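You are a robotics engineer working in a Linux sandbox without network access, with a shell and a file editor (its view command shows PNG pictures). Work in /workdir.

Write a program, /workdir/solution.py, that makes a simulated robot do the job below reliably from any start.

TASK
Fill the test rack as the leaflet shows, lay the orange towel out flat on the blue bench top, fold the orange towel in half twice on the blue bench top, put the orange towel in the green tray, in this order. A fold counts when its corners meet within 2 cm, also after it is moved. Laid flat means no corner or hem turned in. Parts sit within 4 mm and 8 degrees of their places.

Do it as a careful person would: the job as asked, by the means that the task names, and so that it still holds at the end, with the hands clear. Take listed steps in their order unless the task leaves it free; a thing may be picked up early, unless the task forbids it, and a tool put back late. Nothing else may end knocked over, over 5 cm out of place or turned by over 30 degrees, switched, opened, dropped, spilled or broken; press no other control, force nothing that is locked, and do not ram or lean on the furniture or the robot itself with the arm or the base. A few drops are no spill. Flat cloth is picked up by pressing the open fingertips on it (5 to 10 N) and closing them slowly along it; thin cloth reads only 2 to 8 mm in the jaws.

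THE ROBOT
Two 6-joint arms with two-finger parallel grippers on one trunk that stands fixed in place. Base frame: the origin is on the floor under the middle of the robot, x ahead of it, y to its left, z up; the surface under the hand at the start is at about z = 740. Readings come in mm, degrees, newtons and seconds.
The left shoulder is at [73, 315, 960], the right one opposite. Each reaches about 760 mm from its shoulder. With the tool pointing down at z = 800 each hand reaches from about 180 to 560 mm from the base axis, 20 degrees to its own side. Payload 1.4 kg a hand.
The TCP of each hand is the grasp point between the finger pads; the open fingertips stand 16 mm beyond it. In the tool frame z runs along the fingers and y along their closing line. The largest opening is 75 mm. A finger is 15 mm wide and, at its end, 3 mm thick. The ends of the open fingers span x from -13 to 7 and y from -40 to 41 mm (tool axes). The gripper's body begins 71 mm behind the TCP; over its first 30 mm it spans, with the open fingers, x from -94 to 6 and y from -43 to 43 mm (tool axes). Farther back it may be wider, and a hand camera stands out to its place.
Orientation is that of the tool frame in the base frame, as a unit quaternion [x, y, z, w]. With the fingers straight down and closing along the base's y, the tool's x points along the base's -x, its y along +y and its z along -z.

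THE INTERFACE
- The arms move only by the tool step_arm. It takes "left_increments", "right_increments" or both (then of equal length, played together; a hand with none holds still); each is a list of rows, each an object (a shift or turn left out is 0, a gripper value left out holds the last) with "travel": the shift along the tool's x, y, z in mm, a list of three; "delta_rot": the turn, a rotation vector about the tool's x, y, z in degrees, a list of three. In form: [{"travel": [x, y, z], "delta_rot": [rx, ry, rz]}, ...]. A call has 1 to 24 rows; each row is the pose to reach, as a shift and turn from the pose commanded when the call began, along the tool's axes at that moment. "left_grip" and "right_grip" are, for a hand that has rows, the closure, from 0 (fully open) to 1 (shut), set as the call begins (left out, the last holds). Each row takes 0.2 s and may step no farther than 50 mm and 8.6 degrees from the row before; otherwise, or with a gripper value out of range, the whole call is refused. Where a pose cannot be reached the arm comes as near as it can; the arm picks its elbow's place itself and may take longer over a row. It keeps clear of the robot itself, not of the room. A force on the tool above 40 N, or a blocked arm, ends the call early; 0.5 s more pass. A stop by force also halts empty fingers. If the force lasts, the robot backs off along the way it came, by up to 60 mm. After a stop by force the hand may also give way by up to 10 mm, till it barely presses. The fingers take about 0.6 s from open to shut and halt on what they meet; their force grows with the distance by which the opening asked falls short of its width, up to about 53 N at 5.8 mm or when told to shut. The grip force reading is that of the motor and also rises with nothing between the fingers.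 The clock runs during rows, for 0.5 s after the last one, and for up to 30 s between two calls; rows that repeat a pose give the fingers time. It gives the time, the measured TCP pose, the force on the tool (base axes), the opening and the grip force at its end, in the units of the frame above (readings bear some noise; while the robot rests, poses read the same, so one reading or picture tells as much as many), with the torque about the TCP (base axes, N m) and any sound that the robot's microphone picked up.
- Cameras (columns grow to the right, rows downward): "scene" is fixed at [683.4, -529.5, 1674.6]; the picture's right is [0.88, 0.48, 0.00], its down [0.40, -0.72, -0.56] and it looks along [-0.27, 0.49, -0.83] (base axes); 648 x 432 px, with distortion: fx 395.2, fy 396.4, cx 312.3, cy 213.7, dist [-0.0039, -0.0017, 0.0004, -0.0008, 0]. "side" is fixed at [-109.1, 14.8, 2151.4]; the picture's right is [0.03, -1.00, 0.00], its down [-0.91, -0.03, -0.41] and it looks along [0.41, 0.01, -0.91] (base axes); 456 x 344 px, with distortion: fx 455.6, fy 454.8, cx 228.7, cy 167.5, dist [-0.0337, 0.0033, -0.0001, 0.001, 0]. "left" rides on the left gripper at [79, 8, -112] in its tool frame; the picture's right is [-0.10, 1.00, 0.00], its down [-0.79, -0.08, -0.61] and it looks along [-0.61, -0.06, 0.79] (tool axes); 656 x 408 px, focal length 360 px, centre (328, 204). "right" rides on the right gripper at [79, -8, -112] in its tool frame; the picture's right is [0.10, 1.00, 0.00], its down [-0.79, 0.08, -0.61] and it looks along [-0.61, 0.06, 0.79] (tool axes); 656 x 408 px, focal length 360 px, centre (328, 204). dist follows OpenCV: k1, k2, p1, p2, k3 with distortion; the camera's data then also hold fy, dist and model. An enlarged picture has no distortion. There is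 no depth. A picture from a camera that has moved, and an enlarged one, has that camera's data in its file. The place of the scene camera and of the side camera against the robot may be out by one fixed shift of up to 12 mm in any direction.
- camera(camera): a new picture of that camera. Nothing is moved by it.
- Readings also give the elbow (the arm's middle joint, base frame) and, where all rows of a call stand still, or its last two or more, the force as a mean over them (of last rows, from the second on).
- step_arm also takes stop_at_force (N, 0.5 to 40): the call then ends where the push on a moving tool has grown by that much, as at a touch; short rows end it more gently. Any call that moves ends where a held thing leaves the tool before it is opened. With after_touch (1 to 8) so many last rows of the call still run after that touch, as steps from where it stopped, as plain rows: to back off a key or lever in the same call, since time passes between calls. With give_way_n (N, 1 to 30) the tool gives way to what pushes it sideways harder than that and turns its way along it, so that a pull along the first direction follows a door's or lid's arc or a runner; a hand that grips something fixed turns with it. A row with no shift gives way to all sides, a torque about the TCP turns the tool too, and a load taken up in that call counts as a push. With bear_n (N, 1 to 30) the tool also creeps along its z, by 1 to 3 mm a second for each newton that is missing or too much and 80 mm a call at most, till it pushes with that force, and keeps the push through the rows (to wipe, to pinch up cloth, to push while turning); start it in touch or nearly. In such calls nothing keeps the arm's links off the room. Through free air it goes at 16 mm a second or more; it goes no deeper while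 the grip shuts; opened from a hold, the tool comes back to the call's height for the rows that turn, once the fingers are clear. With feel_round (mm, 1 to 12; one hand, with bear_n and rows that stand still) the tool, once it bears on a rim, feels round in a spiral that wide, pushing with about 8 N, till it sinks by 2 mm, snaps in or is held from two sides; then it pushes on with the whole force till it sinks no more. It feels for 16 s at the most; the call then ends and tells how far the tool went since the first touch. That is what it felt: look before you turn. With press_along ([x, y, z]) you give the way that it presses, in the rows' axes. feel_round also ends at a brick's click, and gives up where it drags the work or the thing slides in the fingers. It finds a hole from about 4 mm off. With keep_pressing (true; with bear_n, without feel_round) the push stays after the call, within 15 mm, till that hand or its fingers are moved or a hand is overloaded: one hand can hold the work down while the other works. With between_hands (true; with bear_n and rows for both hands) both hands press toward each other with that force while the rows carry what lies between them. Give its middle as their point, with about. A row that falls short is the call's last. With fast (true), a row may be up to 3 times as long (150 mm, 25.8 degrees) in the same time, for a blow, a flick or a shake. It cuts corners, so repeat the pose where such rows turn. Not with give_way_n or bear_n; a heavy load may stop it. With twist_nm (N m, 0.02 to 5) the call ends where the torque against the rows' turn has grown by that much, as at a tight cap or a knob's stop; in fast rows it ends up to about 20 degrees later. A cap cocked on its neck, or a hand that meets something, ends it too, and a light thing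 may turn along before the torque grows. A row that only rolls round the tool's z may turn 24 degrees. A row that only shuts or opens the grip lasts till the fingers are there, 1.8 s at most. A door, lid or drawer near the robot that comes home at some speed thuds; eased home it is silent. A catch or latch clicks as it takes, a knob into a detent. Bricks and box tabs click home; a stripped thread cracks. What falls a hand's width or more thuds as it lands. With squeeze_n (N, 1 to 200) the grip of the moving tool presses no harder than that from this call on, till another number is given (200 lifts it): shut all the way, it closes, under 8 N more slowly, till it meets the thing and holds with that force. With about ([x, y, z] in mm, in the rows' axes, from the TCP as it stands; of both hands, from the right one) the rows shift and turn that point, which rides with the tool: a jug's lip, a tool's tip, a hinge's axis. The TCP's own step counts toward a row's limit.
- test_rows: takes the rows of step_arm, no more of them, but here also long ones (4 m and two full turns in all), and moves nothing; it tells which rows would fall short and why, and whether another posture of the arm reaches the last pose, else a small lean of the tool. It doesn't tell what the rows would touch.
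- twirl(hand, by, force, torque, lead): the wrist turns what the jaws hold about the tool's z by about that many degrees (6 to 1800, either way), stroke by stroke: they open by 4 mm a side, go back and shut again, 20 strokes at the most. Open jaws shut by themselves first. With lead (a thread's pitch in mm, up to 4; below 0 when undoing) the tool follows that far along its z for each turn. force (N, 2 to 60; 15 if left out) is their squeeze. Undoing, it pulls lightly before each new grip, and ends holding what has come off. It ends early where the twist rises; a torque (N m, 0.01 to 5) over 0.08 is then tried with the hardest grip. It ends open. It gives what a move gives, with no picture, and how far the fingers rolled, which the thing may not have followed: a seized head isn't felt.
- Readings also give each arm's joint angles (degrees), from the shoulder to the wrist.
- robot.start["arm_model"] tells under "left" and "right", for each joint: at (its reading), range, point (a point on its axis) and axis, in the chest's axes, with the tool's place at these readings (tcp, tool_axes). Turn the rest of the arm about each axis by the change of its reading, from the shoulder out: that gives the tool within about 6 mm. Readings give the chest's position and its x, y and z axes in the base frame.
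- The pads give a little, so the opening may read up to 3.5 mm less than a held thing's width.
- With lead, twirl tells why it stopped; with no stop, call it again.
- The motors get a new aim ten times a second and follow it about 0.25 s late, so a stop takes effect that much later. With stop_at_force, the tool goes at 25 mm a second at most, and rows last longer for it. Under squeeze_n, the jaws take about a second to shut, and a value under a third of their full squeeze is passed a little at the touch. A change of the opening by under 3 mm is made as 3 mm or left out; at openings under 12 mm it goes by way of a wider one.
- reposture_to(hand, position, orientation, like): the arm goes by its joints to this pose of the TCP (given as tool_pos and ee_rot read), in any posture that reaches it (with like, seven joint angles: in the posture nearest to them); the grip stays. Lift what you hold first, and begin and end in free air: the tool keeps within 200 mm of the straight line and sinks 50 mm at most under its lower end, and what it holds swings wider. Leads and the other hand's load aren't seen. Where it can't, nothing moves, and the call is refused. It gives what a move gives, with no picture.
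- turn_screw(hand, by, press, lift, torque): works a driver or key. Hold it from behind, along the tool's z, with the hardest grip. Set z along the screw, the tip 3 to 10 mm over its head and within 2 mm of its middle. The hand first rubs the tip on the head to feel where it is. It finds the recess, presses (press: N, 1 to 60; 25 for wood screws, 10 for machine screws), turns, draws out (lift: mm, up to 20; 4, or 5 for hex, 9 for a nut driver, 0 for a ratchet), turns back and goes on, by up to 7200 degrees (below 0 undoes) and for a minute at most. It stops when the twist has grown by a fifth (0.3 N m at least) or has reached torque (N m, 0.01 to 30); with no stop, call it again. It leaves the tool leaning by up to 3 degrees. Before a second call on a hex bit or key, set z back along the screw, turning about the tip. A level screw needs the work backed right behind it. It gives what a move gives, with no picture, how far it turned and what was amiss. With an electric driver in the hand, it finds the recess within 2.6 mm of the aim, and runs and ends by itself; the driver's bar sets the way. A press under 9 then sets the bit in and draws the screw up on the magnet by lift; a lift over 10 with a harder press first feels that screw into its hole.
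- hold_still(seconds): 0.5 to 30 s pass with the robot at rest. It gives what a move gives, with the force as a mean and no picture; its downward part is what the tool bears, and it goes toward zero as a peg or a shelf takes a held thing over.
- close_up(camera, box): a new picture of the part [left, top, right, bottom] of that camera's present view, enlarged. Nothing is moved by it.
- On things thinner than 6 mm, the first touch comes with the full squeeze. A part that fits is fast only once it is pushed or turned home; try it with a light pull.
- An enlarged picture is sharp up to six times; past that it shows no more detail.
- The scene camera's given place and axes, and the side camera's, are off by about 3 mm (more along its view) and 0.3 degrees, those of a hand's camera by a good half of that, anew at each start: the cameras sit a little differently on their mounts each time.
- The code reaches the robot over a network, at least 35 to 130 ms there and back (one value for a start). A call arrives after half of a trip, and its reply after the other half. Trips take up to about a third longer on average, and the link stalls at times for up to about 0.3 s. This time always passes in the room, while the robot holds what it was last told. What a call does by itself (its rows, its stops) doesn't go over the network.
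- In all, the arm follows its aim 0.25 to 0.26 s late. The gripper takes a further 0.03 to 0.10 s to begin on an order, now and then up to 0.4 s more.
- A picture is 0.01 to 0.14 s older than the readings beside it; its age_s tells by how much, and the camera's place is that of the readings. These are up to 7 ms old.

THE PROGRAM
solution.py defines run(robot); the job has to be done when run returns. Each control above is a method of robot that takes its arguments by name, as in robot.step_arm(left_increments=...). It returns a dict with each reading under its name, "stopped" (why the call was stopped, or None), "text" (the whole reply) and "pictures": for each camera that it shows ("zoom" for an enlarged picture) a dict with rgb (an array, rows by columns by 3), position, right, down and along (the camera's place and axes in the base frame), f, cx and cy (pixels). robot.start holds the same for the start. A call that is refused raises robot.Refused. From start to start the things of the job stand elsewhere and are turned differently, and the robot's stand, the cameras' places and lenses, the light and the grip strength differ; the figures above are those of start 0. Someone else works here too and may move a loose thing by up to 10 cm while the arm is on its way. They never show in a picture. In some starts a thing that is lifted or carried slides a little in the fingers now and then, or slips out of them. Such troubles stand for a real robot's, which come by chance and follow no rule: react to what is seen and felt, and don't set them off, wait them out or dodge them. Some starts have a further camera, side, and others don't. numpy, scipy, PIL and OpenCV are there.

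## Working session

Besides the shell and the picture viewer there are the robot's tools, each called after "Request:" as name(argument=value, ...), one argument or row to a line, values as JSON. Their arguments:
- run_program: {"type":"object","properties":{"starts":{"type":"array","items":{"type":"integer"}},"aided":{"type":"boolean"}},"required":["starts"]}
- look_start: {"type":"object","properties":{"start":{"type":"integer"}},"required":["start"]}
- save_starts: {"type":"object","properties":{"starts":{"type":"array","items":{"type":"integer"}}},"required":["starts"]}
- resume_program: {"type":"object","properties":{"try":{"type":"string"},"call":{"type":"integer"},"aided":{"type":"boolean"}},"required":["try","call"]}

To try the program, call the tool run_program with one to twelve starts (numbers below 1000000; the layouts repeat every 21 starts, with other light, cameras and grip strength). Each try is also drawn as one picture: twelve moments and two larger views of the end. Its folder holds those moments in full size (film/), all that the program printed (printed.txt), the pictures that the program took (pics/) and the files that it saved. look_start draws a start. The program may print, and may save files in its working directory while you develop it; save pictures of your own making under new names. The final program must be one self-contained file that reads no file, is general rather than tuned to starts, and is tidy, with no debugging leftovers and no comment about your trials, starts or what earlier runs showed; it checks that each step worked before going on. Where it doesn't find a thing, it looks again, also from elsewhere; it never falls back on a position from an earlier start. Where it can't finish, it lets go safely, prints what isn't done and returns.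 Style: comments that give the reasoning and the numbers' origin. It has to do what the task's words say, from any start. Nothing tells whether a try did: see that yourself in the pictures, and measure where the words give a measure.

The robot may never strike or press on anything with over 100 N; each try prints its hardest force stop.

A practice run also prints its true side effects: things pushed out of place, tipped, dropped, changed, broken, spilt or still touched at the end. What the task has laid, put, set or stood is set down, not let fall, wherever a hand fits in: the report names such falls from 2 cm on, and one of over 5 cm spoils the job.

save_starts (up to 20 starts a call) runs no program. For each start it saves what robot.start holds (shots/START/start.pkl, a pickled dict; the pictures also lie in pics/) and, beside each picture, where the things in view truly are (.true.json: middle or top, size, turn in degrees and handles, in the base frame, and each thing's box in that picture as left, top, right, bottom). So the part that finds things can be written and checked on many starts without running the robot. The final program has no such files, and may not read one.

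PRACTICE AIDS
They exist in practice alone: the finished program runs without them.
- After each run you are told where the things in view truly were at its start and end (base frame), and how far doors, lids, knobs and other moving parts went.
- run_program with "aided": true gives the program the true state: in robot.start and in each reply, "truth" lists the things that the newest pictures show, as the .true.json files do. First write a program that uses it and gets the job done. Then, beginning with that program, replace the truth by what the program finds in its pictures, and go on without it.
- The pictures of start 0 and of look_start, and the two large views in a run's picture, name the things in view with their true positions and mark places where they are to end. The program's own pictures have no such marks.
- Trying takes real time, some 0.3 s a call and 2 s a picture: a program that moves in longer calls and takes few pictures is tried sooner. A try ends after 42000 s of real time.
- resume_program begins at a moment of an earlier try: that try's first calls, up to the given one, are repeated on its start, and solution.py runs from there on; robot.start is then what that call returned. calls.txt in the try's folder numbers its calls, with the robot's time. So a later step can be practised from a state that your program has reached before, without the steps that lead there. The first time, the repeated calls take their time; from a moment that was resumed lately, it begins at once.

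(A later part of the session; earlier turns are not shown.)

```bash
cd /workdir; ls runs | grep 054; for d in runs/054*; do echo $d; grep -hE "TROUBLE|GIVE" $d/say.txt | cut -c1-130; done 2>&1 | head -90
```

```text
054_start197
054_start199
054_start200
054_start201
054_start202
054_start203
054_start204
054_start205
054_start206
054_start207
054_start208
054_start209
runs/054_start197
[131 264s] TROUBLE the hem that lies open ends at neither hand
[279 570s] TROUBLE the hem that lies open ends at neither hand
[310 640s] TROUBLE the towel has not unfolded as it hung
[360 739s] TROUBLE the hem that lies open ends at neither hand
[448 916s] TROUBLE the towel's corner is not where it was
[578 1192s] TROUBLE the first fold has not worked; it covers [151. 415.] mm
[690 1412s] TROUBLE the hem that lies open ends at neither hand
[782 1598s] TROUBLE the right hand has caught both flaps
runs/054_start199
[400 812s] TROUBLE the towel lay beyond the left hand's reach
[432 880s] TROUBLE the towel has not unfolded as it hung
[481 980s] TROUBLE the hem that lies open ends at neither hand
[560 1154s] TROUBLE the first fold has not worked; it covers [151. 419.] mm
[611 1253s] TROUBLE the right hand has caught both flaps
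[633 1307s] TROUBLE a move ended early: stopped in row 15 (left hand): the held thing left the tool; the commanded pose is now the
[685 1413s] TROUBLE the hem that lies open ends at neither hand
[784 1632s] TROUBLE no corner of the towel lay free
[860 1794s] TROUBLE the hem that lies open ends at neither hand
[911 1898s] TROUBLE the hem that lies open ends at neither hand
[927 1931s] TROUBLE the towel does not come to lie flat
[933 1938s] TROUBLE the time is up
runs/054_start200
[135 286s] TROUBLE no corner of the towel lay free
[280 578s] TROUBLE the hem that lies open ends at neither hand
[387 809s] TROUBLE the first fold has not worked; it covers [149. 419.] mm
[599 1207s] TROUBLE the towel lay beyond the left hand's reach
[658 1329s] TROUBLE the hem that lies open ends at neither hand
[735 1485s] TROUBLE the hem that lies open ends at neither hand
runs/054_start201
[244 491s] TROUBLE a move ended early: stopped in row 3 (right hand): the force on the tool passed its limit at 40 N (the readings
[324 643s] TROUBLE the towel lay beyond the left hand's reach
[454 904s] TROUBLE the first fold has not worked; it covers [151. 424.] mm
[586 1165s] TROUBLE the left hand does not catch both layers
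[693 1369s] TROUBLE the towel lay beyond the left hand's reach
[727 1445s] TROUBLE a move ended early: stopped in row 12 (right hand): the held thing left the tool; the commanded pose is now th
[771 1545s] TROUBLE the towel has not unfolded as it hung
[826 1654s] TROUBLE the hem that lies open ends at neither hand
[878 1757s] TROUBLE the hem that lies open ends at neither hand
[1015 2033s] TROUBLE the towel does not come to lie flat
[1021 2041s] TROUBLE the time is up
runs/054_start202
[348 743s] TROUBLE the hem that lies open ends at neither hand
[422 908s] TROUBLE the first fold has not worked; it covers [152. 415.] mm
[472 1004s] TROUBLE the hem that lies open ends at neither hand
[553 1175s] TROUBLE the hem that lies open ends at neither hand
[665 1417s] TROUBLE the left hand does not catch both layers
[714 1510s] TROUBLE a move ended early: stopped in row 10 (right hand): the force on the tool passed its limit at 40 N (the readin
[876 1840s] TROUBLE the left hand does not catch both layers
[889 1862s] TROUBLE the towel does not come to lie flat
[895 1869s] TROUBLE the time is up
runs/054_start203
[281 560s] TROUBLE the towel lay beyond the left hand's reach
[382 765s] TROUBLE the towel has not unfolded as it hung
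[701 1408s] TROUBLE the towel lay beyond the left hand's reach
[850 1718s] TROUBLE the left hand does not catch both layers
[953 1914s] TROUBLE the towel lay beyond the left hand's reach
[968 1944s] TROUBLE the towel does not come to lie flat
[974 1952s] TROUBLE the time is up
runs/054_start204
[189 393s] TROUBLE the towel has not unfolded as it hung
[236 486s] TROUBLE the hem that lies open ends at neither hand
[330 681s] TROUBLE the hem that lies open ends at neither hand
[537 1083s] TROUBLE the towel lay beyond the left hand's reach
[589 1187s] TROUBLE the right hand has caught both flaps
[617 1252s] TROUBLE a move ended early: out of reach
[669 1357s] TROUBLE the hem that lies open ends at neither hand
runs/054_start205
[104 228s] TROUBLE the towel has not unfolded as it hung
[134 295s] TROUBLE the towel has not unfolded as it hung
[201 435s] TROUBLE no corner of the towel lay free
[471 966s] TROUBLE the towel lay beyond the left hand's reach
[522 1064s] TROUBLE the hem that lies open ends at neither hand
[721 1457s] TROUBLE the towel lay beyond the left hand's reach
[790 1603s] TROUBLE no corner of the towel lay free
[890 1802s] TROUBLE the towel's corner is not where it was
runs/054_start206
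[166 336s] TROUBLE the hem that lies open ends at neither hand
[236 480s] TROUBLE the hem that lies open ends at neither hand
[466 954s] TROUBLE the first fold has not worked; it covers [156. 393.] mm
[792 1612s] TROUBLE the towel lay beyond the left hand's reach
[898 1834s] TROUBLE the hem that lies open ends at neither hand
[913 1862s] TROUBLE the towel does not come to lie flat
[919 1871s] TROUBLE the time is up
runs/054_start207
[284 580s] TROUBLE the towel lay beyond the left hand's reach
[347 709s] TROUBLE the hem that lies open ends at neither hand
[399 814s] TROUBLE the hem that lies open ends at neither hand
[620 1260s] TROUBLE the right hand does not catch the towel's corner
[729 1482s] TROUBLE the hem that lies open ends at neither hand
```

```bash
cd /workdir; cat src/80_towel.py
```

```text
# ---------------------------------------------------------- spreading it out

X, Y = np.eye(3)[:2]
TIME_LIMIT = 2400.0     # three times what the job takes if nothing goes wrong
THICK = 6.5     # one layer reads up to 5.5 mm in the jaws, two 7 or more


def in_time(bench, needed=0):
    return bench.rig.reply["time"] + needed < TIME_LIMIT


def work_place(bench):
    """The middle of a free patch of the bench that both hands reach well."""
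    reach = np.max([norm(CELLS + TOWEL / 2 * [1, SIDE[hand]] - shoulder(hand)[:2]) for hand in SIDE], 0)
    score = -0.1 * reach - np.maximum(reach - 635, 0)                   # 635 takes 36 degrees of lean
    score[CELLS[..., 0] - TOWEL[0] / 2 < CHEST[1, 0] + 95] = -np.inf    # room for the hands' cameras
    points = flat(CELLS, BENCH_Z + 10)
    # The hands need most room beside the tall things.
    for distance, wanted in ((CELL * ndimage.distance_transform_edt(bench.top), 35), (bench.leaflet_distance(points), 70),
                             (bench.tray_distance(points), 25), (box_distance(placed(inverse(bench.rack), points), RACK_BOX), 60)):
        gap = ndimage.minimum_filter(distance, np.int32(TOWEL / CELL) + 1)
        score += np.minimum(gap, wanted) + 20 * np.minimum(gap, 10)
    return flat(CELLS.reshape(-1, 2)[score.argmax()])


def held_at(point, height, yaw):
    return touching(flat(point, BENCH_Z + height), tool_axes(yaw))


def abreast(middle, gap, height, yaw):
    """Poses of both hands beside a point; the yaw is that of the right one."""
    return {hand: held_at(middle + side * gap / 2 * Y, height, -side * yaw) for hand, side in SIDE.items()}


def near_any(point, places):
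    return any(norm(point - place[:2]) < 75 for place in places)


def take_tip(bench, outline, worn):
    """Pinch one layer at a tip of the heap with the left hand, and say whether
    that worked.  Tips at which it has failed before come last."""
    def reached(tip):
        tip, inward = outline.tip(tip)
        return plan_touch(bench, "left", flat(tip + 34 * inward, BENCH_Z + LAYER), heading(inward), 56) is not None

    tips = list(itertools.islice(filter(reached, outline.tips()), 3))
    narrow = ((40, 38), (46, 42)) if outline.share < 0.65 and outline.is_rectangle() else ()    # for a folded towel
    for tip in sorted(tips, key=lambda tip: (near_any(tip, worn), tip[0] - tip[1])):
        with contextlib.suppress(Trouble):
            for tries in (narrow + ((34, 56), (42, 56), (42, 72)), ((30, 44), (30, 50))):    # narrower jaws catch less
                pinch_corner(bench, "left", outline, tip, tries=tries)
                if bench.rig.arms["left"].width < THICK:
                    return True
                let_go(bench, ["left"])
    return False


def take_anywhere(bench, outline, worn):
    """Pinch the heap near one of its ends, its top layer alone if that can be
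    done; returns the hand that holds it."""
    spots = [spot for spot in outline.cells[::40] if norm(outline.border - spot).min() > 22]
    spots.sort(key=lambda spot: 100 * near_any(spot, worn) - norm(spot - outline.cells.mean(0)))
    for hand in SIDE:
        bench.park(OTHER[hand])
        poses = (plan_touch(bench, hand, flat(spot, BENCH_Z + 2 * LAYER), heading(spot - shoulder(hand)[:2]), 66)
                 for spot in spots if norm(spot - shoulder(hand)[:2]) < 600)
        for opening, pose in zip((44, 54, 66), itertools.islice(filter(None, poses), 0, None, 4)):
            bench.travel(hand, look_from(pose), MAX_OPENING)
            if pinch(bench, {hand: pose}, opening):
                return hand
    raise Trouble("neither hand gets hold of the towel")


def open_up(bench, place, outline, worn):
    """Take hold of the two corners of a long side.

    Hung by one corner, its lowest point is the opposite one.  Stretched between
    the two, it hangs in two flaps that end in the other corners."""
    left, right = bench.rig.arms.values()
    bench.park("right")
    by_tip = take_tip(bench, outline, worn)
    if not by_tip and take_anywhere(bench, outline, worn) == "right":
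        ends = {"right": held_at(place, 40, 30)}
        hang(bench, ends, Y, 300, 110)
        draw_out(bench, ends, Y, 300, 110)
        raise Trouble("the towel lay beyond the left hand's reach")
    length = norm(TOWEL) - 25 if by_tip else TOWEL[1] - 25
    beyond = 110 + 0.4 * max(place[1] - 75, 0)      # how far right it starts, for the right hand to reach its end
    ends = {"left": held_at(place + [-20, length - beyond, 0], 25, -30)}
    hang(bench, ends, Y, length, length + 30)
    draw_out(bench, ends, Y, 0.9 * length, length + 30)     # its curled tip hangs a tenth short of the full length
    if not by_tip:
        raise Trouble("no corner of the towel lay free")
    outline = see_towel(bench, ["right"])
    distances = norm(outline.border - fingertips_of(left.pose)[:2])
    say("cone", round(distances.max()))  # DEV
    if distances.max() < 300:
        raise Trouble("the towel has not unfolded as it hung")
    pinch_corner(bench, "right", outline, outline.border[distances.argmax()])
    gap = norm(fingertips_of(left.goal) - fingertips_of(right.goal))
    middle = place + [TOWEL[0] / 2 - 20, 35, 0]
    hang(bench, abreast(middle, max(gap - 20, 260), 25, 60), X, 225, 270)
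    gap = tighten(bench, norm(TOWEL) - 45)
    draw_out(bench, abreast(middle, gap, 25, 60), X, 185, 270)     # curled, the flaps hang 170 to 210 mm
    let_go(bench, ["right"])
    # Only the upper flap's corner will do; the upper flap would hang over the other's hem.
    outline, held = see_towel(bench, ["right"]), fingertips_of(left.pose)[:2]
    tips = [tip for tip in outline.tips() if tip[0] < held[0] - 70 and abs(norm(tip - held) - TOWEL[1] + 45) < 70]
    shares = [outline.hem_share(tip, held, 50) for tip in tips]
    say("tips", [(np.int32(tip).tolist(), round(norm(tip - held)), round(float(outline.hem_share(tip, held, 50)), 2)) for tip in outline.tips()])  # DEV
    if max(shares, default=0) < 0.75:
        raise Trouble("the hem that lies open ends at neither hand")
    pinch_corner(bench, "right", outline, tips[np.argmax(shares)])
    if right.width > THICK:
        raise Trouble("the right hand has caught both flaps")


def open_hem(outline, last_way):
    """The left and right corner of the best long hem that lies open across the
    robot's front, and the way from the towel to it; None if there is none.
    The hem that was held last still has its pleats, so the other one is better."""
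    best = np.inf, None
    for right, left in itertools.permutations(outline.tips()[:6], 2):
        short = TOWEL[1] - norm(left - right)
        if left[1] - right[1] > 250 and -25 < short < 45 and outline.hem_share(left, right, 0) > 0.85:
            way = X * np.sign((left + right)[0] / 2 - outline.cells[:, 0].mean())
            creases = sum((norm(PLAN[outline.lines] - corner) < 70).sum() for corner in (left, right))
            cost = abs(short) + 0.1 * creases + 40 * (way @ last_way > 0)
            say("  hem", left, right, round(short), creases, round(cost))  # DEV
            if cost < best[0]:
                best = cost, ({"left": left, "right": right}, way)
    return best[1]


def take_hem(bench, outline, corners, way):
    for hand in SIDE:
        pinch_corner(bench, hand, outline, corners[hand], 180 * (way[0] > 0))


def lay_flat(bench, place, way):
    """Lay the towel by the corners of a long side, which end up ahead on the
    way.  Let go 40 mm up, they open out as they sink; lower, their pleats stay."""
    middle, length, yaw = place + (TOWEL[0] / 2 - 35) * way, TOWEL[0] - 25, -45 * way[0]
    hang(bench, abreast(middle, TOWEL[1] - 115, 40, yaw), way, length, length + 40)
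    gap = tighten(bench, TOWEL[1] - 20)
    say("lay", round(gap))  # DEV
    draw_out(bench, abreast(middle, gap + 4, 40, yaw), way, length, length + 40)
    let_go(bench, list(SIDE), 60)


def smooth_hem(bench, outline, corners, goals):
    """Press shut fingers on each of a long hem's corners and slide them to their
    goals, as far as these are within reach.  Unlike a pinch, it leaves no pleat."""
    rig, poses, drags = bench.rig, {}, {}
    for hand, near, goal in zip(SIDE, corners, goals):
        view = outline
        for looks in range(2):
            near, inward = view.tip(near)
            spot = flat(near + 22 * inward, BENCH_Z + LAYER)
            for part in (1, 0.6, 0.3):
                drags[hand] = flat(part * (goal - near), 0)
                poses[hand] = plan_touch(bench, hand, spot, heading(spot - shoulder(hand)), 0, drags[hand])
                if poses[hand] is not None:
                    break
            else:
                raise Trouble(f"the {hand} hand can't get at the towel's corner")
            if not looks:
                view = look_at_spot(bench, hand, poses[hand])
    before = np.array(tw()["own_corners"])  # DEV
    press(bench, poses, PRESS, left_grip=1, right_grip=1)
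    start = {hand: arm.pose[0] for hand, arm in rig.arms.items()}  # DEV
    carry(bench, {hand: shifted(arm.goal, drags[hand]) for hand, arm in rig.arms.items()}, step=10, free=False)
    say("drag", [(hand, drags[hand][:2], arm.pose[0] - start[hand], arm.force) for hand, arm in rig.arms.items()])  # DEV
    carry(bench, {hand: shifted(arm.pose, 60 * UP) for hand, arm in rig.arms.items()}, step=30, free=False)
    snap("smoothed")  # DEV
    say("  moved", np.int32(np.array(tw()["own_corners"]) - before)[:, :2].tolist())  # DEV


def smooth(bench, place, outline):
    """Pull the ridges out of a towel that lies open: by the far hem, then the near one.
    Each corner is sent some 15 mm too far, since the soft arms trail as they drag."""
    corners = outline.corners()
    sides = outline.rectangle()[0][0][1] + (TOWEL[1] / 2 + 15) * np.array([1, -1])
    far = max(place[0] + TOWEL[0] / 2 + 20, corners[1:3, 0].max() + 15)
    near = max(far - TOWEL[0] - 35, place[0] - TOWEL[0] / 2 - 25)
    for x, hem in ((far, corners[[1, 2]]), (near, corners[[0, 3]])):
        smooth_hem(bench, outline, hem, np.stack([[x, x], sides], 1))


def shortfalls(outline):
    """By how much the left, far, right and near side are shorter than the
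    towel's; all of their length if it has not four corners."""
    with contextlib.suppress(Trouble):
        corners = outline.corners()
        say("sides", round(outline.share, 3), np.tile(TOWEL, 2) - norm(corners - np.roll(corners, -1, axis=0)))  # DEV
        return np.tile(TOWEL, 2) - norm(corners - np.roll(corners, -1, axis=0))
    return np.tile(TOWEL, 2)


def lies_open(outline):
    """Whether no more than ridges seem to keep it from lying flat."""
    short = shortfalls(outline)
    return outline.share > 0.75 and short.min() > -20 and short.max() < 125


def lies_flat(outline, lenient=True):
    """Whether it covers its full area and all four sides have their full
    length, short of what low waves and the rounding of the tips take."""
    share, short = (0.975, [13, 22]) if lenient else (0.985, [11, 16])
    return outline.share > share and (abs(shortfalls(outline)) < np.tile(short, 2)).all()


def spread_towel(bench, place, outline):
    """Lay the towel out until it lies flat; returns its outline.  A lay that nearly
    worked is smoothed, or repeated by a hem; otherwise it starts again from a corner."""
    way, worn, hems_left, smoothings_left = 0 * X, [], 0, 1
    DEV["done"] = 0  # DEV
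    while in_time(bench):
        before = outline.share
        smoothing = smoothings_left and lies_open(outline)
        hem = open_hem(outline, way) if hems_left and not smoothing else None
        say("SMOOTH" if smoothing else "REFINE" if hem else "OPEN", hem[1] if hem else "")  # DEV
        try:
            if smoothing:
                smoothings_left -= 1
                smooth(bench, place, outline)
            else:
                smoothings_left = 2
                if hem:
                    way, hems_left = hem[1], hems_left - 1
                    take_hem(bench, outline, *hem)
                else:
                    way, hems_left = 0 * X, 3
                    open_up(bench, place, outline, worn)
                    way, hems_left = -X, 2
                lay_flat(bench, place, way)
                worn = []
        except Trouble as trouble:
            print(f"Trying again: {trouble}.")
            say("TROUBLE", trouble)  # DEV
            worn = put_down(bench, place)
        outline = look_over(bench)
        report(bench, outline, "flat")  # DEV
        if smoothing and outline.share < before + 0.015:
            smoothings_left = 0
        if hem and outline.share < 0.7:
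            hems_left = 0
        if lies_flat(outline, lenient=not smoothings_left):
            return outline
    raise Trouble("the towel does not come to lie flat")
```

```bash
cd /workdir; cat src/70_cloth.py
```

```text
# ---------------------------------------------------------- seeing the towel

TOWEL = np.array([275.0, 395.0])    # its sides and its thickness, measured in pictures
LAYER = 5.0
FINE = 2.0
PLAN = grid((120, 960), (-640, 860), FINE)


def fine_cell_of(points):
    index = np.rint((points - PLAN[0, 0]) / FINE).astype(int)
    return tuple(np.clip(index, 0, np.array(PLAN.shape[:2]) - 1).T)


def rectangle_round(cells):
    """The pose of the smallest rectangle round some cells, with y along the
    longer side and pointing left, and the rectangle's sides."""
    middle, sides, yaw = cv2.minAreaRect(np.float32(cells))
    yaw = wrap(yaw + (90 if sides[0] > sides[1] else 0), 180)
    return (flat(middle), rot_z(yaw)), np.sort(sides) + FINE / 2


def box_corners(pose, sides):
    """Near left, far left, far right and near right."""
    return placed(pose, flat(sides / 2 * [(-1, 1), (1, 1), (1, -1), (-1, -1)], 0))[:, :2]


def dark_lines(picture, pixels, widest):
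    """Where a map, given by its cells' pixels, shows dark lines up to so many cells wide.  A hem
    that lies on the cloth is 8 to 15 % darker than its surroundings, the weave 3 % at most."""
    light = cv2.GaussianBlur(np.log(sample(picture.smooth[..., 0], pixels) + 4), (0, 0), 0.8)
    return cv2.morphologyEx(light, cv2.MORPH_BLACKHAT, cv2.getStructuringElement(cv2.MORPH_ELLIPSE, (widest, widest))) > 0.06


class Outline:
    """The towel as seen from above: what a picture shows orange and none
    shows bare, on a map at half the height of so many layers."""

    def __init__(self, bench, layers=1):
        self.z = BENCH_Z + layers * LAYER / 2
        self.orange, self.bare, self.lines = np.zeros((3,) + PLAN.shape[:2], bool)
        self.on_top = ndimage.binary_erosion(bench.top)[cell_of(PLAN)]
        self.uncalibrated = [camera for camera, errors in bench.rig.fixed_errors.items() if not errors.any()]
        self.cells = self.border = np.zeros((0, 2))
        self.sure = np.zeros(0, bool)   # which points of the border have bare ground beside them

    def add(self, picture, in_the_open=False):
        """Take in a picture.  `in_the_open` says that nothing stands between
        its camera and the towel, so that shadows count as bare too."""
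        note("outline")  # DEV
        points = flat(PLAN, self.z)
        pixels, seen = picture.project(points), picture.sees(points)
        orange = seen & (sample(picture.colours["orange"], pixels) > 0.5)
        self.orange |= orange
        self.lines |= dark_lines(picture, pixels, 9) & ndimage.binary_erosion(ndimage.binary_closing(orange, iterations=2), iterations=3)
        bare = ~orange if in_the_open else sample(picture.colours["bench"] + picture.colours["green"], pixels) > 0.5
        if picture.camera in self.uncalibrated:     # by the brief, it may be out by 12 mm and 0.3 degrees
            bare = ndimage.binary_erosion(bare, iterations=10)
        self.bare |= seen & bare
        mask = ndimage.binary_closing(self.orange & ~self.bare & self.on_top, iterations=2)
        mask = ndimage.binary_fill_holes(largest_patch(ndimage.binary_opening(mask)))
        if mask.sum() > 100:
            border = max(cv2.findContours(np.uint8(mask), cv2.RETR_EXTERNAL, cv2.CHAIN_APPROX_NONE)[0], key=len)
            border = tuple(border[:, 0, ::-1].T)
            self.cells, self.border = PLAN[mask], PLAN[border]
            disc = np.float32(norm(grid((-30, 31), (-30, 31), FINE)) <= 30)
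            self.covered = cv2.filter2D(np.float32(mask), -1, disc / disc.sum())[border]
            self.sure = ndimage.binary_dilation((self.bare | ~self.on_top) & ~mask, iterations=6)[border]
        return self

    @property
    def share(self):
        """The share of the flat towel's area that it covers."""
        return len(self.cells) * FINE ** 2 / TOWEL.prod()

    def tips(self):
        """The points at which the outline comes to a tip, the sharpest first.
        At a true corner a quarter of the ground within 30 mm is covered."""
        covered = np.where(self.sure, self.covered, 1)
        return [self.border[k] for k in np.argsort(covered) if covered[k] < 0.4
                and k == np.where(norm(self.border - self.border[k]) < 25, covered, 1).argmin()]

    def tip(self, near):
        """The tip nearest a point, and the direction of its bisector into the towel."""
        tip = min(self.tips(), key=lambda tip: norm(tip - near), default=None)
        if tip is None or norm(tip - near) > 110:
            raise Trouble("the towel's corner is not where it was")
        inward = unit(self.cells[norm(self.cells - tip) < 45].mean(0) - tip)
        close = self.border[norm(self.border - tip) < 10]
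        return close[close @ inward < (close @ inward).min() + FINE].mean(0), inward

    def hem_share(self, start, end, slack):
        """On what share of the way from one point to another a hem shows.  It
        may be bowed, and pass the second point by `slack`."""
        edges = self.lines.copy()
        edges[fine_cell_of(self.border)] = True
        edges = ndimage.binary_dilation(edges, iterations=2)
        along, across = np.linspace(0.08, 0.8, 50)[:, None], unit(end - start)[::-1] * [1, -1]
        return max(edges[fine_cell_of(start + along * (end - start + miss * across)
                                      + 4 * along * (1 - along) * bow * across)].mean()
                   for miss in np.arange(-slack, slack + 1, 5) for bow in range(-24, 25, 4))

    def rectangle(self):
        return rectangle_round(self.border)

    def is_rectangle(self):
        return self.share * TOWEL.prod() > 0.84 * self.rectangle()[1].prod()

    def is_crossed(self):
        """Whether hems lie across its middle.  They darken 3000 mm2 or more there, wrinkles a third of that."""
        box, sides = self.rectangle()
        lines = placed(inverse(box), flat(PLAN[self.lines]))[:, :2]
        return (abs(lines) < sides / 2 - [28, 35]).all(1).sum() * FINE ** 2 > 2000

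    def corners(self):
        """Its near left, far left, far right and near right tip."""
        return np.array([self.tip(corner)[0] for corner in box_corners(*self.rectangle())])


def see_towel(bench, hands, layers=1):
    """The towel's outline, from the fixed cameras and from as many views of
    these hands as it takes to have seen all of it from near, with bare ground
    all round it, except where the other hand holds it."""
    rig, outline, close = bench.rig, Outline(bench, layers), np.zeros(PLAN.shape[:2], bool)
    for camera in rig.fixed:
        outline.add(rig.look(camera))
    used = {hand: np.zeros(len(viewpoints(hand)[0])) for hand in hands}
    searched = flat(CELLS[::12, ::12][bench.top[::12, ::12]])
    for _ in range(5):
        if len(outline.border):
            wanted = ~outline.sure | ~close[fine_cell_of(outline.border)]
            for hand in set(SIDE) - set(hands):
                wanted &= norm(outline.border - rig.arms[hand].goal[0][:2]) > 150
            if wanted.mean() < 0.08:
                break
            points, weights = flat(outline.border[::8]), np.where(wanted[::8], 1, 0.1)
        else:
            points, weights = searched, np.ones(len(searched))
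        scores = {hand: bench.views(hand, points, 560, 45) @ weights / (1 + used[hand]) / (
            1 + norm(viewpoints(hand)[0] - rig.arms[hand].goal[0]) / 2000) for hand in hands}
        for hand in sorted(hands, key=lambda hand: -scores[hand].max()):
            if OTHER[hand] in hands:
                bench.park(OTHER[hand])
            best = bench.go_to_view(hand, scores[hand])
            if best is not None:
                used[hand] += norm(viewpoints(hand)[0] - viewpoints(hand)[0][best]) < 100
                picture = rig.look(hand)
                outline.add(picture)
                close |= picture.sees(flat(PLAN))
                break
    if not len(outline.border):
        raise Trouble("the towel is not to be seen")
    bench.towel[:] = False
    bench.towel[cell_of(outline.cells)] = True
    return outline


def look_over(bench, layers=1):
    """The outline of the towel that lies free; both hands end parked."""
    outline = see_towel(bench, list(SIDE), layers)
    for hand in SIDE:
        bench.park(hand)
    return outline


def find_tray(picture):
    """The tray's pose, or None if the picture does not show enough of it.  Its ground plan is green
    at the height of its rim and at that of its floor; the towel may part it into pieces."""
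    def plan(z, *colours):
        points = flat(PLAN, z)
        return picture.sees(points) & (sample(sum(picture.colours[c] for c in colours), picture.project(points)) > 0.5)

    covered = plan(TRAY_TOP - 1, "green", "orange") & plan(BENCH_Z + 1, "green", "orange")
    pieces = ndimage.label(ndimage.binary_dilation(covered, iterations=7))[0] * (covered & plan(TRAY_TOP - 1, "green"))
    if pieces.any():
        pose, sides = rectangle_round(PLAN[pieces == np.bincount(pieces[pieces > 0]).argmax()])
        say("tray", pose[0], heading(pose[1][:, 0]), sides)  # DEV
        if (abs(sides + 5 - 2 * TRAY_HALF) < 10).all():     # its rounded edges take 5 mm
            return pose
    return None


def see_tray(bench):
    """Measure where the tray stands; it is looked for where it was, then all over the right
    half.  The green bottle must not be taken for a part of it.  Says whether it was found."""
    bench.park("left")
    around = box_corners(bench.tray[0], 2 * TRAY_HALF + 50)
    for points in (around, CELLS[::12, ::12][(bench.top & (CELLS[..., 1] < 100))[::12, ::12]]):
        for picture in bench.scan("right", flat(np.repeat(points, 3, axis=0)), 700, 40, 3):
            note("tray")  # DEV
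            pose = find_tray(bench.without_items(picture, bench.rack, 1.5))
            if pose is not None:
                bench.tray = pose, TRAY_HALF, 10
                return True
    return False


# -------------------------------------------------------- handling the towel

PRESS = 7.5         # the middle of the brief's 5 to 10 N
LIGHT_PRESS = 6     # with narrow jaws, this catches the top layer alone
FINGER_END = np.array([2.0, 0, 16])


def touching(spot, axes):
    """The pose at which the fingertips are at a spot."""
    return spot - axes @ FINGER_END, axes


def fingertips_of(pose):
    return placed(pose, FINGER_END)


def give(hand, pose, force):
    """How far the soft arm must be sent past a contact to press with a force.
    It yields 1 mm for each newton at 325 mm from its shoulder."""
    return force * max(norm(pose[0][:2] - shoulder(hand)[:2]) / 325, 0.9) ** 2


def yaw_of(pose):
    return heading(np.cross(pose[1][:, 1], UP))


def leaning(bench, hand, pose):
    """The pose, leaned along the arm (or, failing that, also turned in line with it)
    by as little as brings it within reach and keeps the hand off the leaflet and the trunk."""
    spot = fingertips_of(pose)
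    out, gap = unit(flat(spot - shoulder(hand), 0)), min(12, bench.leaflet_distance(spot) - 15)
    for turned in np.linspace(0, wrap(heading(out) - yaw_of(pose)), 21):
        for lean in sorted(range(-30, 91, 2), key=abs):
            leaned = touching(spot, turn(lean * np.cross(out, UP)) @ rot_z(turned) @ pose[1])
            points = placed(leaned, hand_points(0))
            if (bench.rig.arms[hand].reaches(leaned, 1) and bench.leaflet_distance(points).min() > gap
                    and body_distance(hand, points).min() > 3):
                return leaned
    raise Trouble(f"the {hand} hand can't reach {spot.round()}")


def carry(bench, *stations, step=40.0, **options):
    """Take one hand, or both in step, through stations: poses by hand."""
    last = {hand: bench.rig.arms[hand].goal for hand in stations[0]}
    paths = {hand: [pose] for hand, pose in last.items()}
    for station in stations:
        count = max(len(line(last[hand], station[hand], step)) for hand in last)
        for hand, path in paths.items():
            path += [leaning(bench, hand, blend(last[hand], station[hand], (k + 1) / count)) for k in range(count)]
        last = station
    bench.rig.play({hand: eased(path)[1:] for hand, path in paths.items()}, **options)


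def plan_touch(bench, hand, spot, yaw, opening, drag=0):
    """The pose with both fingertips on a spot, from which they can be moved on by `drag`,
    whose yaw is nearest the one wanted and which leans least; None if there is none."""
    arm = bench.rig.arms[hand]
    choices = itertools.product(yaw + np.arange(-180, 180, 10), (0, 8, 16, 24, 32, 40, -10))
    out = heading(spot - shoulder(hand))
    for turned, lean in sorted(choices, key=lambda c: abs(wrap(c[0] - yaw)) + abs(c[1])
                               + 0.05 * abs(wrap(c[0] - out))):
        pose = touching(spot, tool_axes(turned, lean))
        touches = pose, shifted(pose, drag)
        needed = [shifted(touch, -give(hand, touch, PRESS) * UP) for touch in touches] + [look_from(pose)]
        if (all(arm.reaches(end, 2) for end in needed) and bench.room(hand, look_from(pose)) > 5
                and all(bench.room(hand, touch, opening) > 5 for touch in touches)):
            return pose
    return None


def look_from(pose):
    """From here the camera sees 50 mm all round the spot, past the open fingers."""
    return shifted(pose, -100 * pose[1][:, 2])


def look_at_spot(bench, hand, pose, layers=1):
    """The towel's outline as a hand sees it from just before it touches.  What
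    is left of the hand's errors is then the same in the look and the touch."""
    bench.travel(hand, look_from(pose), MAX_OPENING)
    return Outline(bench, layers).add(bench.rig.look(hand), in_the_open=True)


def press(bench, poses, force, **options):
    """Bring the fingertips down on their spots.  Where they meet something
    much sooner or later than expected, the aim is set right."""
    rig, depths = bench.rig, {hand: give(hand, pose, force) for hand, pose in poses.items()}
    carry(bench, {hand: shifted(pose, 20 * UP) for hand, pose in poses.items()},
          {hand: shifted(pose, -depths[hand] * UP) for hand, pose in poses.items()}, step=15, free=False, **options)
    for _ in range(2):
        past = {hand: rig.arms[hand].pose[0][2] - rig.arms[hand].goal[0][2] for hand in poses}
        errors = {hand: past[hand] - np.clip(past[hand], depths[hand], 1.4 * depths[hand]) for hand in poses}
        say("  press", [(hand, round(float(past[hand]), 1), round(depths[hand]), rig.arms[hand].force) for hand in poses])  # DEV
        if all(abs(errors[hand]) < 0.25 * depths[hand] for hand in poses):
            break
        carry(bench, {hand: shifted(rig.arms[hand].goal, errors[hand] * UP) for hand in poses}, free=False)


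def pinch(bench, poses, opening, force=PRESS):
    """Press the fingertips on the towel and close them; returns the hands that caught it."""
    rig = bench.rig
    press(bench, poses, force, **{f"{hand}_grip": 1 - opening / MAX_OPENING for hand in poses})
    rig.grip(poses, 0, 6, squeeze_n=45)
    say("  closed", [(hand, rig.arms[hand].width, rig.reply[hand + "_gripper_force"]) for hand in poses])  # DEV
    missed = [hand for hand in poses if not holds_cloth(rig.arms[hand])]
    if missed:
        rig.grip(missed, opening)
    for _ in range(2):
        with contextlib.suppress(Trouble):      # the robot stops if the cloth slips out
            carry(bench, {hand: shifted(pose, 15 * UP) for hand, pose in poses.items()}, step=15, free=False)
            break
    return [hand for hand in poses if hand not in missed and holds_cloth(rig.arms[hand])]


def holds_cloth(arm):
    return 1.7 < arm.width < 30     # the brief: cloth reads 2 mm or more


def check_pinch(rig, hands):
    for hand in hands:
        if not holds_cloth(rig.arms[hand]):
            raise Trouble(f"the {hand} hand does not hold the towel")


def pinch_corner(bench, hand, outline, near, turned=0, tries=((34, 56), (42, 56), (42, 72))):
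    """Pinch the towel's corner that lies near a point, trying pairs of inset and opening.  Closing
    across the bisector folds the tip into the jaws, so that no flap hangs beside them."""
    arm = bench.rig.arms[hand]
    for inset, opening in tries:
        for looks in range(4):
            near, inward = outline.tip(near)
            pose = plan_touch(bench, hand, flat(near + inset * inward, BENCH_Z + LAYER), heading(inward) + turned, opening)
            if pose is None:
                raise Trouble(f"the {hand} hand can't get at the towel's corner")
            if looks and norm(look_from(pose)[0] - arm.goal[0]) < 40 and norm(turn_of(pose[1] @ arm.goal[1].T)) < 45:
                break
            outline = look_at_spot(bench, hand, pose)
        note("pinch", hand=hand, tip=near, inward=inward, pose=pose, opening=opening)  # DEV
        own = norm(np.array(tw()["own_corners"])[:, :2] - near)  # DEV
        caught = pinch(bench, {hand: pose}, opening, LIGHT_PRESS if opening < 44 else PRESS)
        say("pinch", hand, "corner", own.argmin(), round(own.min()), "inset", inset, "open", opening, "in", round(heading(inward)), "yaw", round(yaw_of(pose)), "lean", round(np.degrees(np.arccos(min(1, -pose[1][2, 2])))), "w", arm.width, bool(caught))  # DEV
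        if caught:
            return
    raise Trouble(f"the {hand} hand does not catch the towel's corner")


def tighten(bench, longest):
    """Move the hands apart until the cloth between them holds them back;
    returns the gap between their fingertips."""
    arms = bench.rig.arms
    while True:
        sent, gap = (np.subtract(*(fingertips_of(getattr(arm, name)) for arm in arms.values())) for name in ("goal", "pose"))
        say("  tighten", round(norm(sent)), round(norm(gap)))  # DEV
        if norm(sent) - norm(gap) > 14 or norm(gap) > longest:
            return norm(gap)
        carry(bench, {hand: shifted(arm.goal, 12 * SIDE[hand] * unit(sent)) for hand, arm in arms.items()}, free=False)
        check_pinch(bench.rig, SIDE)


def behind(pose, way, back, height, tilt=0):
    """The pose moved back against the way, with its fingertips at a height and tilted to point back."""
    return touching(flat(fingertips_of(pose) - back * way, BENCH_Z + height), turn(tilt * np.cross(UP, way)) @ pose[1])


def hang(bench, ends, way, length, run, tilt=0, step=40.0):
    """Lift the towel, which reaches `length` below the hands, clear of the
    bench, at the place from where it will be drawn along `way` to the `ends`."""
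    start = {hand: behind(pose, way, run, length + 30, tilt) for hand, pose in ends.items()}
    risen = {hand: blend(bench.rig.arms[hand].goal, pose, 0.3) for hand, pose in start.items()}
    carry(bench, {hand: behind(pose, way, 0, length) for hand, pose in risen.items()}, start, step=step, free=False)
    check_pinch(bench.rig, ends)


def draw_out(bench, ends, way, length, run, tilt=0):
    """Lower the hanging towel and draw it along `way`, so that it trails behind
    the hands.  They sink slowly at first: slack would let the hem turn under.
    A tilt is given up on the second half of the way."""
    def station(pose, part):
        low = fingertips_of(pose)[2] - BENCH_Z
        return behind(pose, way, (run - 30) * (1 - part), length - (length - low) * part * (0.35 + 0.65 * part),
                      tilt * min(1, 2 - 2 * part))

    snap("hang")  # DEV
    parts = np.linspace(0, 1, int(np.hypot(run, length) / 22))
    carry(bench, *({hand: station(pose, part) for hand, pose in ends.items()} for part in parts), step=30, free=False)
    check_pinch(bench.rig, ends)
    snap("laid")  # DEV


def let_go(bench, hands, opening=MAX_OPENING):
    """Open the jaws and draw the fingers back along themselves."""
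    rig = bench.rig
    rig.grip(hands, opening, 2, squeeze_n=200)
    back = {hand: shifted(rig.arms[hand].goal, -45 * rig.arms[hand].goal[1][:, 2]) for hand in hands}
    carry(bench, back, {hand: shifted(pose, 50 * UP) for hand, pose in back.items()}, step=25, free=False)


def put_down(bench, place):
    """After trouble: lay down what the hands still hold, about the work place,
    and park them.  Returns the spots at which they were."""
    rig = bench.rig
    for hand, arm in rig.arms.items():
        if arm.astray:
            with contextlib.suppress(Trouble):
                rig.jump(hand, shifted(arm.pose, 10 * UP))
    ends = {}
    for hand, arm in rig.arms.items():
        spot = fingertips_of(arm.goal)
        if holds_cloth(arm) and spot[2] > BENCH_Z + 60:
            ends[hand] = held_at(np.clip(spot, place - [0, 170, 0], place + [80, 250, 0]), 30, yaw_of(arm.goal))
    if ends:
        # It may hang past the bench's edge and would slide off from there, so it is first lifted clear.
        height = norm(TOWEL) - 15 if len(ends) == 1 else TOWEL[0] + 15
        for stations in ({hand: rig.arms[hand].goal for hand in ends}, ends):
            with contextlib.suppress(Trouble):
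                carry(bench, {hand: behind(pose, X, 0, height) for hand, pose in stations.items()}, step=30, free=False)
        with contextlib.suppress(Trouble):
            carry(bench, ends, step=30, free=False)
    spots = [fingertips_of(arm.goal) for arm in rig.arms.values()]
    for hand, arm in rig.arms.items():
        with contextlib.suppress(Trouble):
            rig.grip([hand], MAX_OPENING, 2, squeeze_n=200)
            carry(bench, {hand: (at_height(arm.goal[0], max(arm.goal[0][2], BENCH_Z + 130)), arm.goal[1])}, free=False)
    for hand in SIDE:
        with contextlib.suppress(Trouble):
            bench.travel(hand, PARKED[hand])
    return spots
```

```bash
cd /workdir; grep -nE "tray|STEP|TROUBLE|GAP|STEEP|OPEN|REFINE|SMOOTH" runs/054_start207/say.txt | cut -c1-170 | head -70; cat exp/q4.py; cat tools/z1.py
```

```text
3:[76 159s] tray [ 531. -250.  740.] 0.0 [195. 245.]
5:[82 169s] STEP laying the towel flat
6:[82 169s] OPEN 
38:[146 303s] SMOOTH 
54:[173 355s] STEP the first fold
70:[201 418s] STEP the second fold
82:[227 469s] STEEP left -45 -16 inf
83:[229 471s] STEEP left -45 -8 15.8
84:[231 473s] GAP left -45 0 15.8 stack [[6, 0, 3], [-4, 2, 9], [-4, 6, 14], [2, -9, 24]] cyc [ 9 17  4 10] max 17
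85:[232 478s] STEP putting the towel in the tray
86:[234 482s] tray [ 530. -250.  740.] 0.0 [193. 245.]
87:[236 486s] pin [381.2 107.8 750.7] [381.1 117.7 750.7] in tray frame [-149.3  393.1   18.1]
98:[255 522s] tray [ 532. -251.  740.] 0.0 [197. 247.]
99:[261 530s] snap tray [[453, -164, 747], [449, -168, 767], [445, -155, 758], [448, -160, 753]] 0.25 w [74.4, 74.7] wall 1012
100:[261 530s] RECT tray [ 521.7 -257.3] 2 [156.6 221.5] area 0.296 open 0.25 stack [[4, -2, 7], [0, 1, 13], [-3, 6, 18], [0, -6, 27]] cyc [ 5 13  5  6] max 14
101:[261 530s] CHECKPOINT tray
102:[263 534s] STEEP right -45 -16 inf
103:[265 536s] STEEP right -45 -8 14.1
104:[267 538s] GAP right -45 0 19.4 stack [[4, -2, 7], [0, 1, 13], [-3, 6, 18], [0, -6, 27]] cyc [ 5 13  5  6] max 14
105:[270 546s] tray [ 530. -251.  740.] 0.0 [193. 243.]
107:[275 553s] STEP laying the towel flat
109:[275 553s] OPEN 
114:[284 580s] TROUBLE the towel lay beyond the left hand's reach
118:[307 626s] OPEN 
136:[347 709s] TROUBLE the hem that lies open ends at neither hand
140:[361 738s] OPEN 
159:[399 814s] TROUBLE the hem that lies open ends at neither hand
162:[411 839s] OPEN 
198:[478 973s] SMOOTH 
212:[505 1025s] SMOOTH 
227:[532 1076s] REFINE [1. 0. 0.]
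246:[566 1149s] SMOOTH 
261:[593 1200s] REFINE [-1. -0. -0.]
278:[620 1260s] TROUBLE the right hand does not catch the towel's corner
282:[634 1289s] SMOOTH 
296:[663 1346s] SMOOTH 
309:[691 1401s] OPEN 
328:[729 1482s] TROUBLE the hem that lies open ends at neither hand
331:[743 1510s] OPEN 
367:[813 1650s] SMOOTH 
373:[824 1674s] TROUBLE the towel's corner is not where it was
376:[840 1707s] TROUBLE the towel does not come to lie flat
377:[846 1715s] TROUBLE the time is up

CORNERS_MEET = 99
def peek(*a): pass
DEV.update(limit=4000)
def late(): return time.time() - DEV['t0'] > DEV['limit'] + 700 * (DEV.get('done', 0) > 0)
def steep(bench, hand, corner):
    for lean in (-16, -8):
        for yaw in (-45, -20, -70):
            pose = look_from(touching(corner[0], tool_axes(yaw, lean)))
            if bench.rig.arms[hand].reaches(pose, 2) and bench.room(hand, pose) > 10:
                bench.travel(hand, pose, 75); p = bench.rig.look(hand); note('steep', corner=corner, lean=lean)
                say('STEEP', hand, yaw, lean, round(corner_gap(p, corner), 1)); break
import builtins
def print(*a, **k):
    if k: builtins.print(*a, **k)
import pickle,sys,numpy as np
L=pickle.load(open(f'/workdir/runs/{sys.argv[1]}/log.pkl','rb')); n=-1
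lo,hi=map(int,sys.argv[2:4])
for l in L:
    if 'reply' in l:
        n+=1
        if lo<=n<=hi:
            r=l['reply']; t=[t for t in r.get('truth') or [] if t['name']=='orange towel']
            print(n,l['call'],{k:(len(v) if 'incr' in k else v) for k,v in l['args'].items() if k not in('position','orientation','like')},*( [np.int32(r['left_tool_pos']),r['left_grip_width'],np.int32(r['right_tool_pos']),r['right_grip_width'],r.get('stopped')] if 'left_tool_pos' in r else []),np.int32(t[0]['own_corners']).tolist() if t else '')
    elif 'refused' in l and lo<=n<=hi: print('REF',l['refused'][:200])
```

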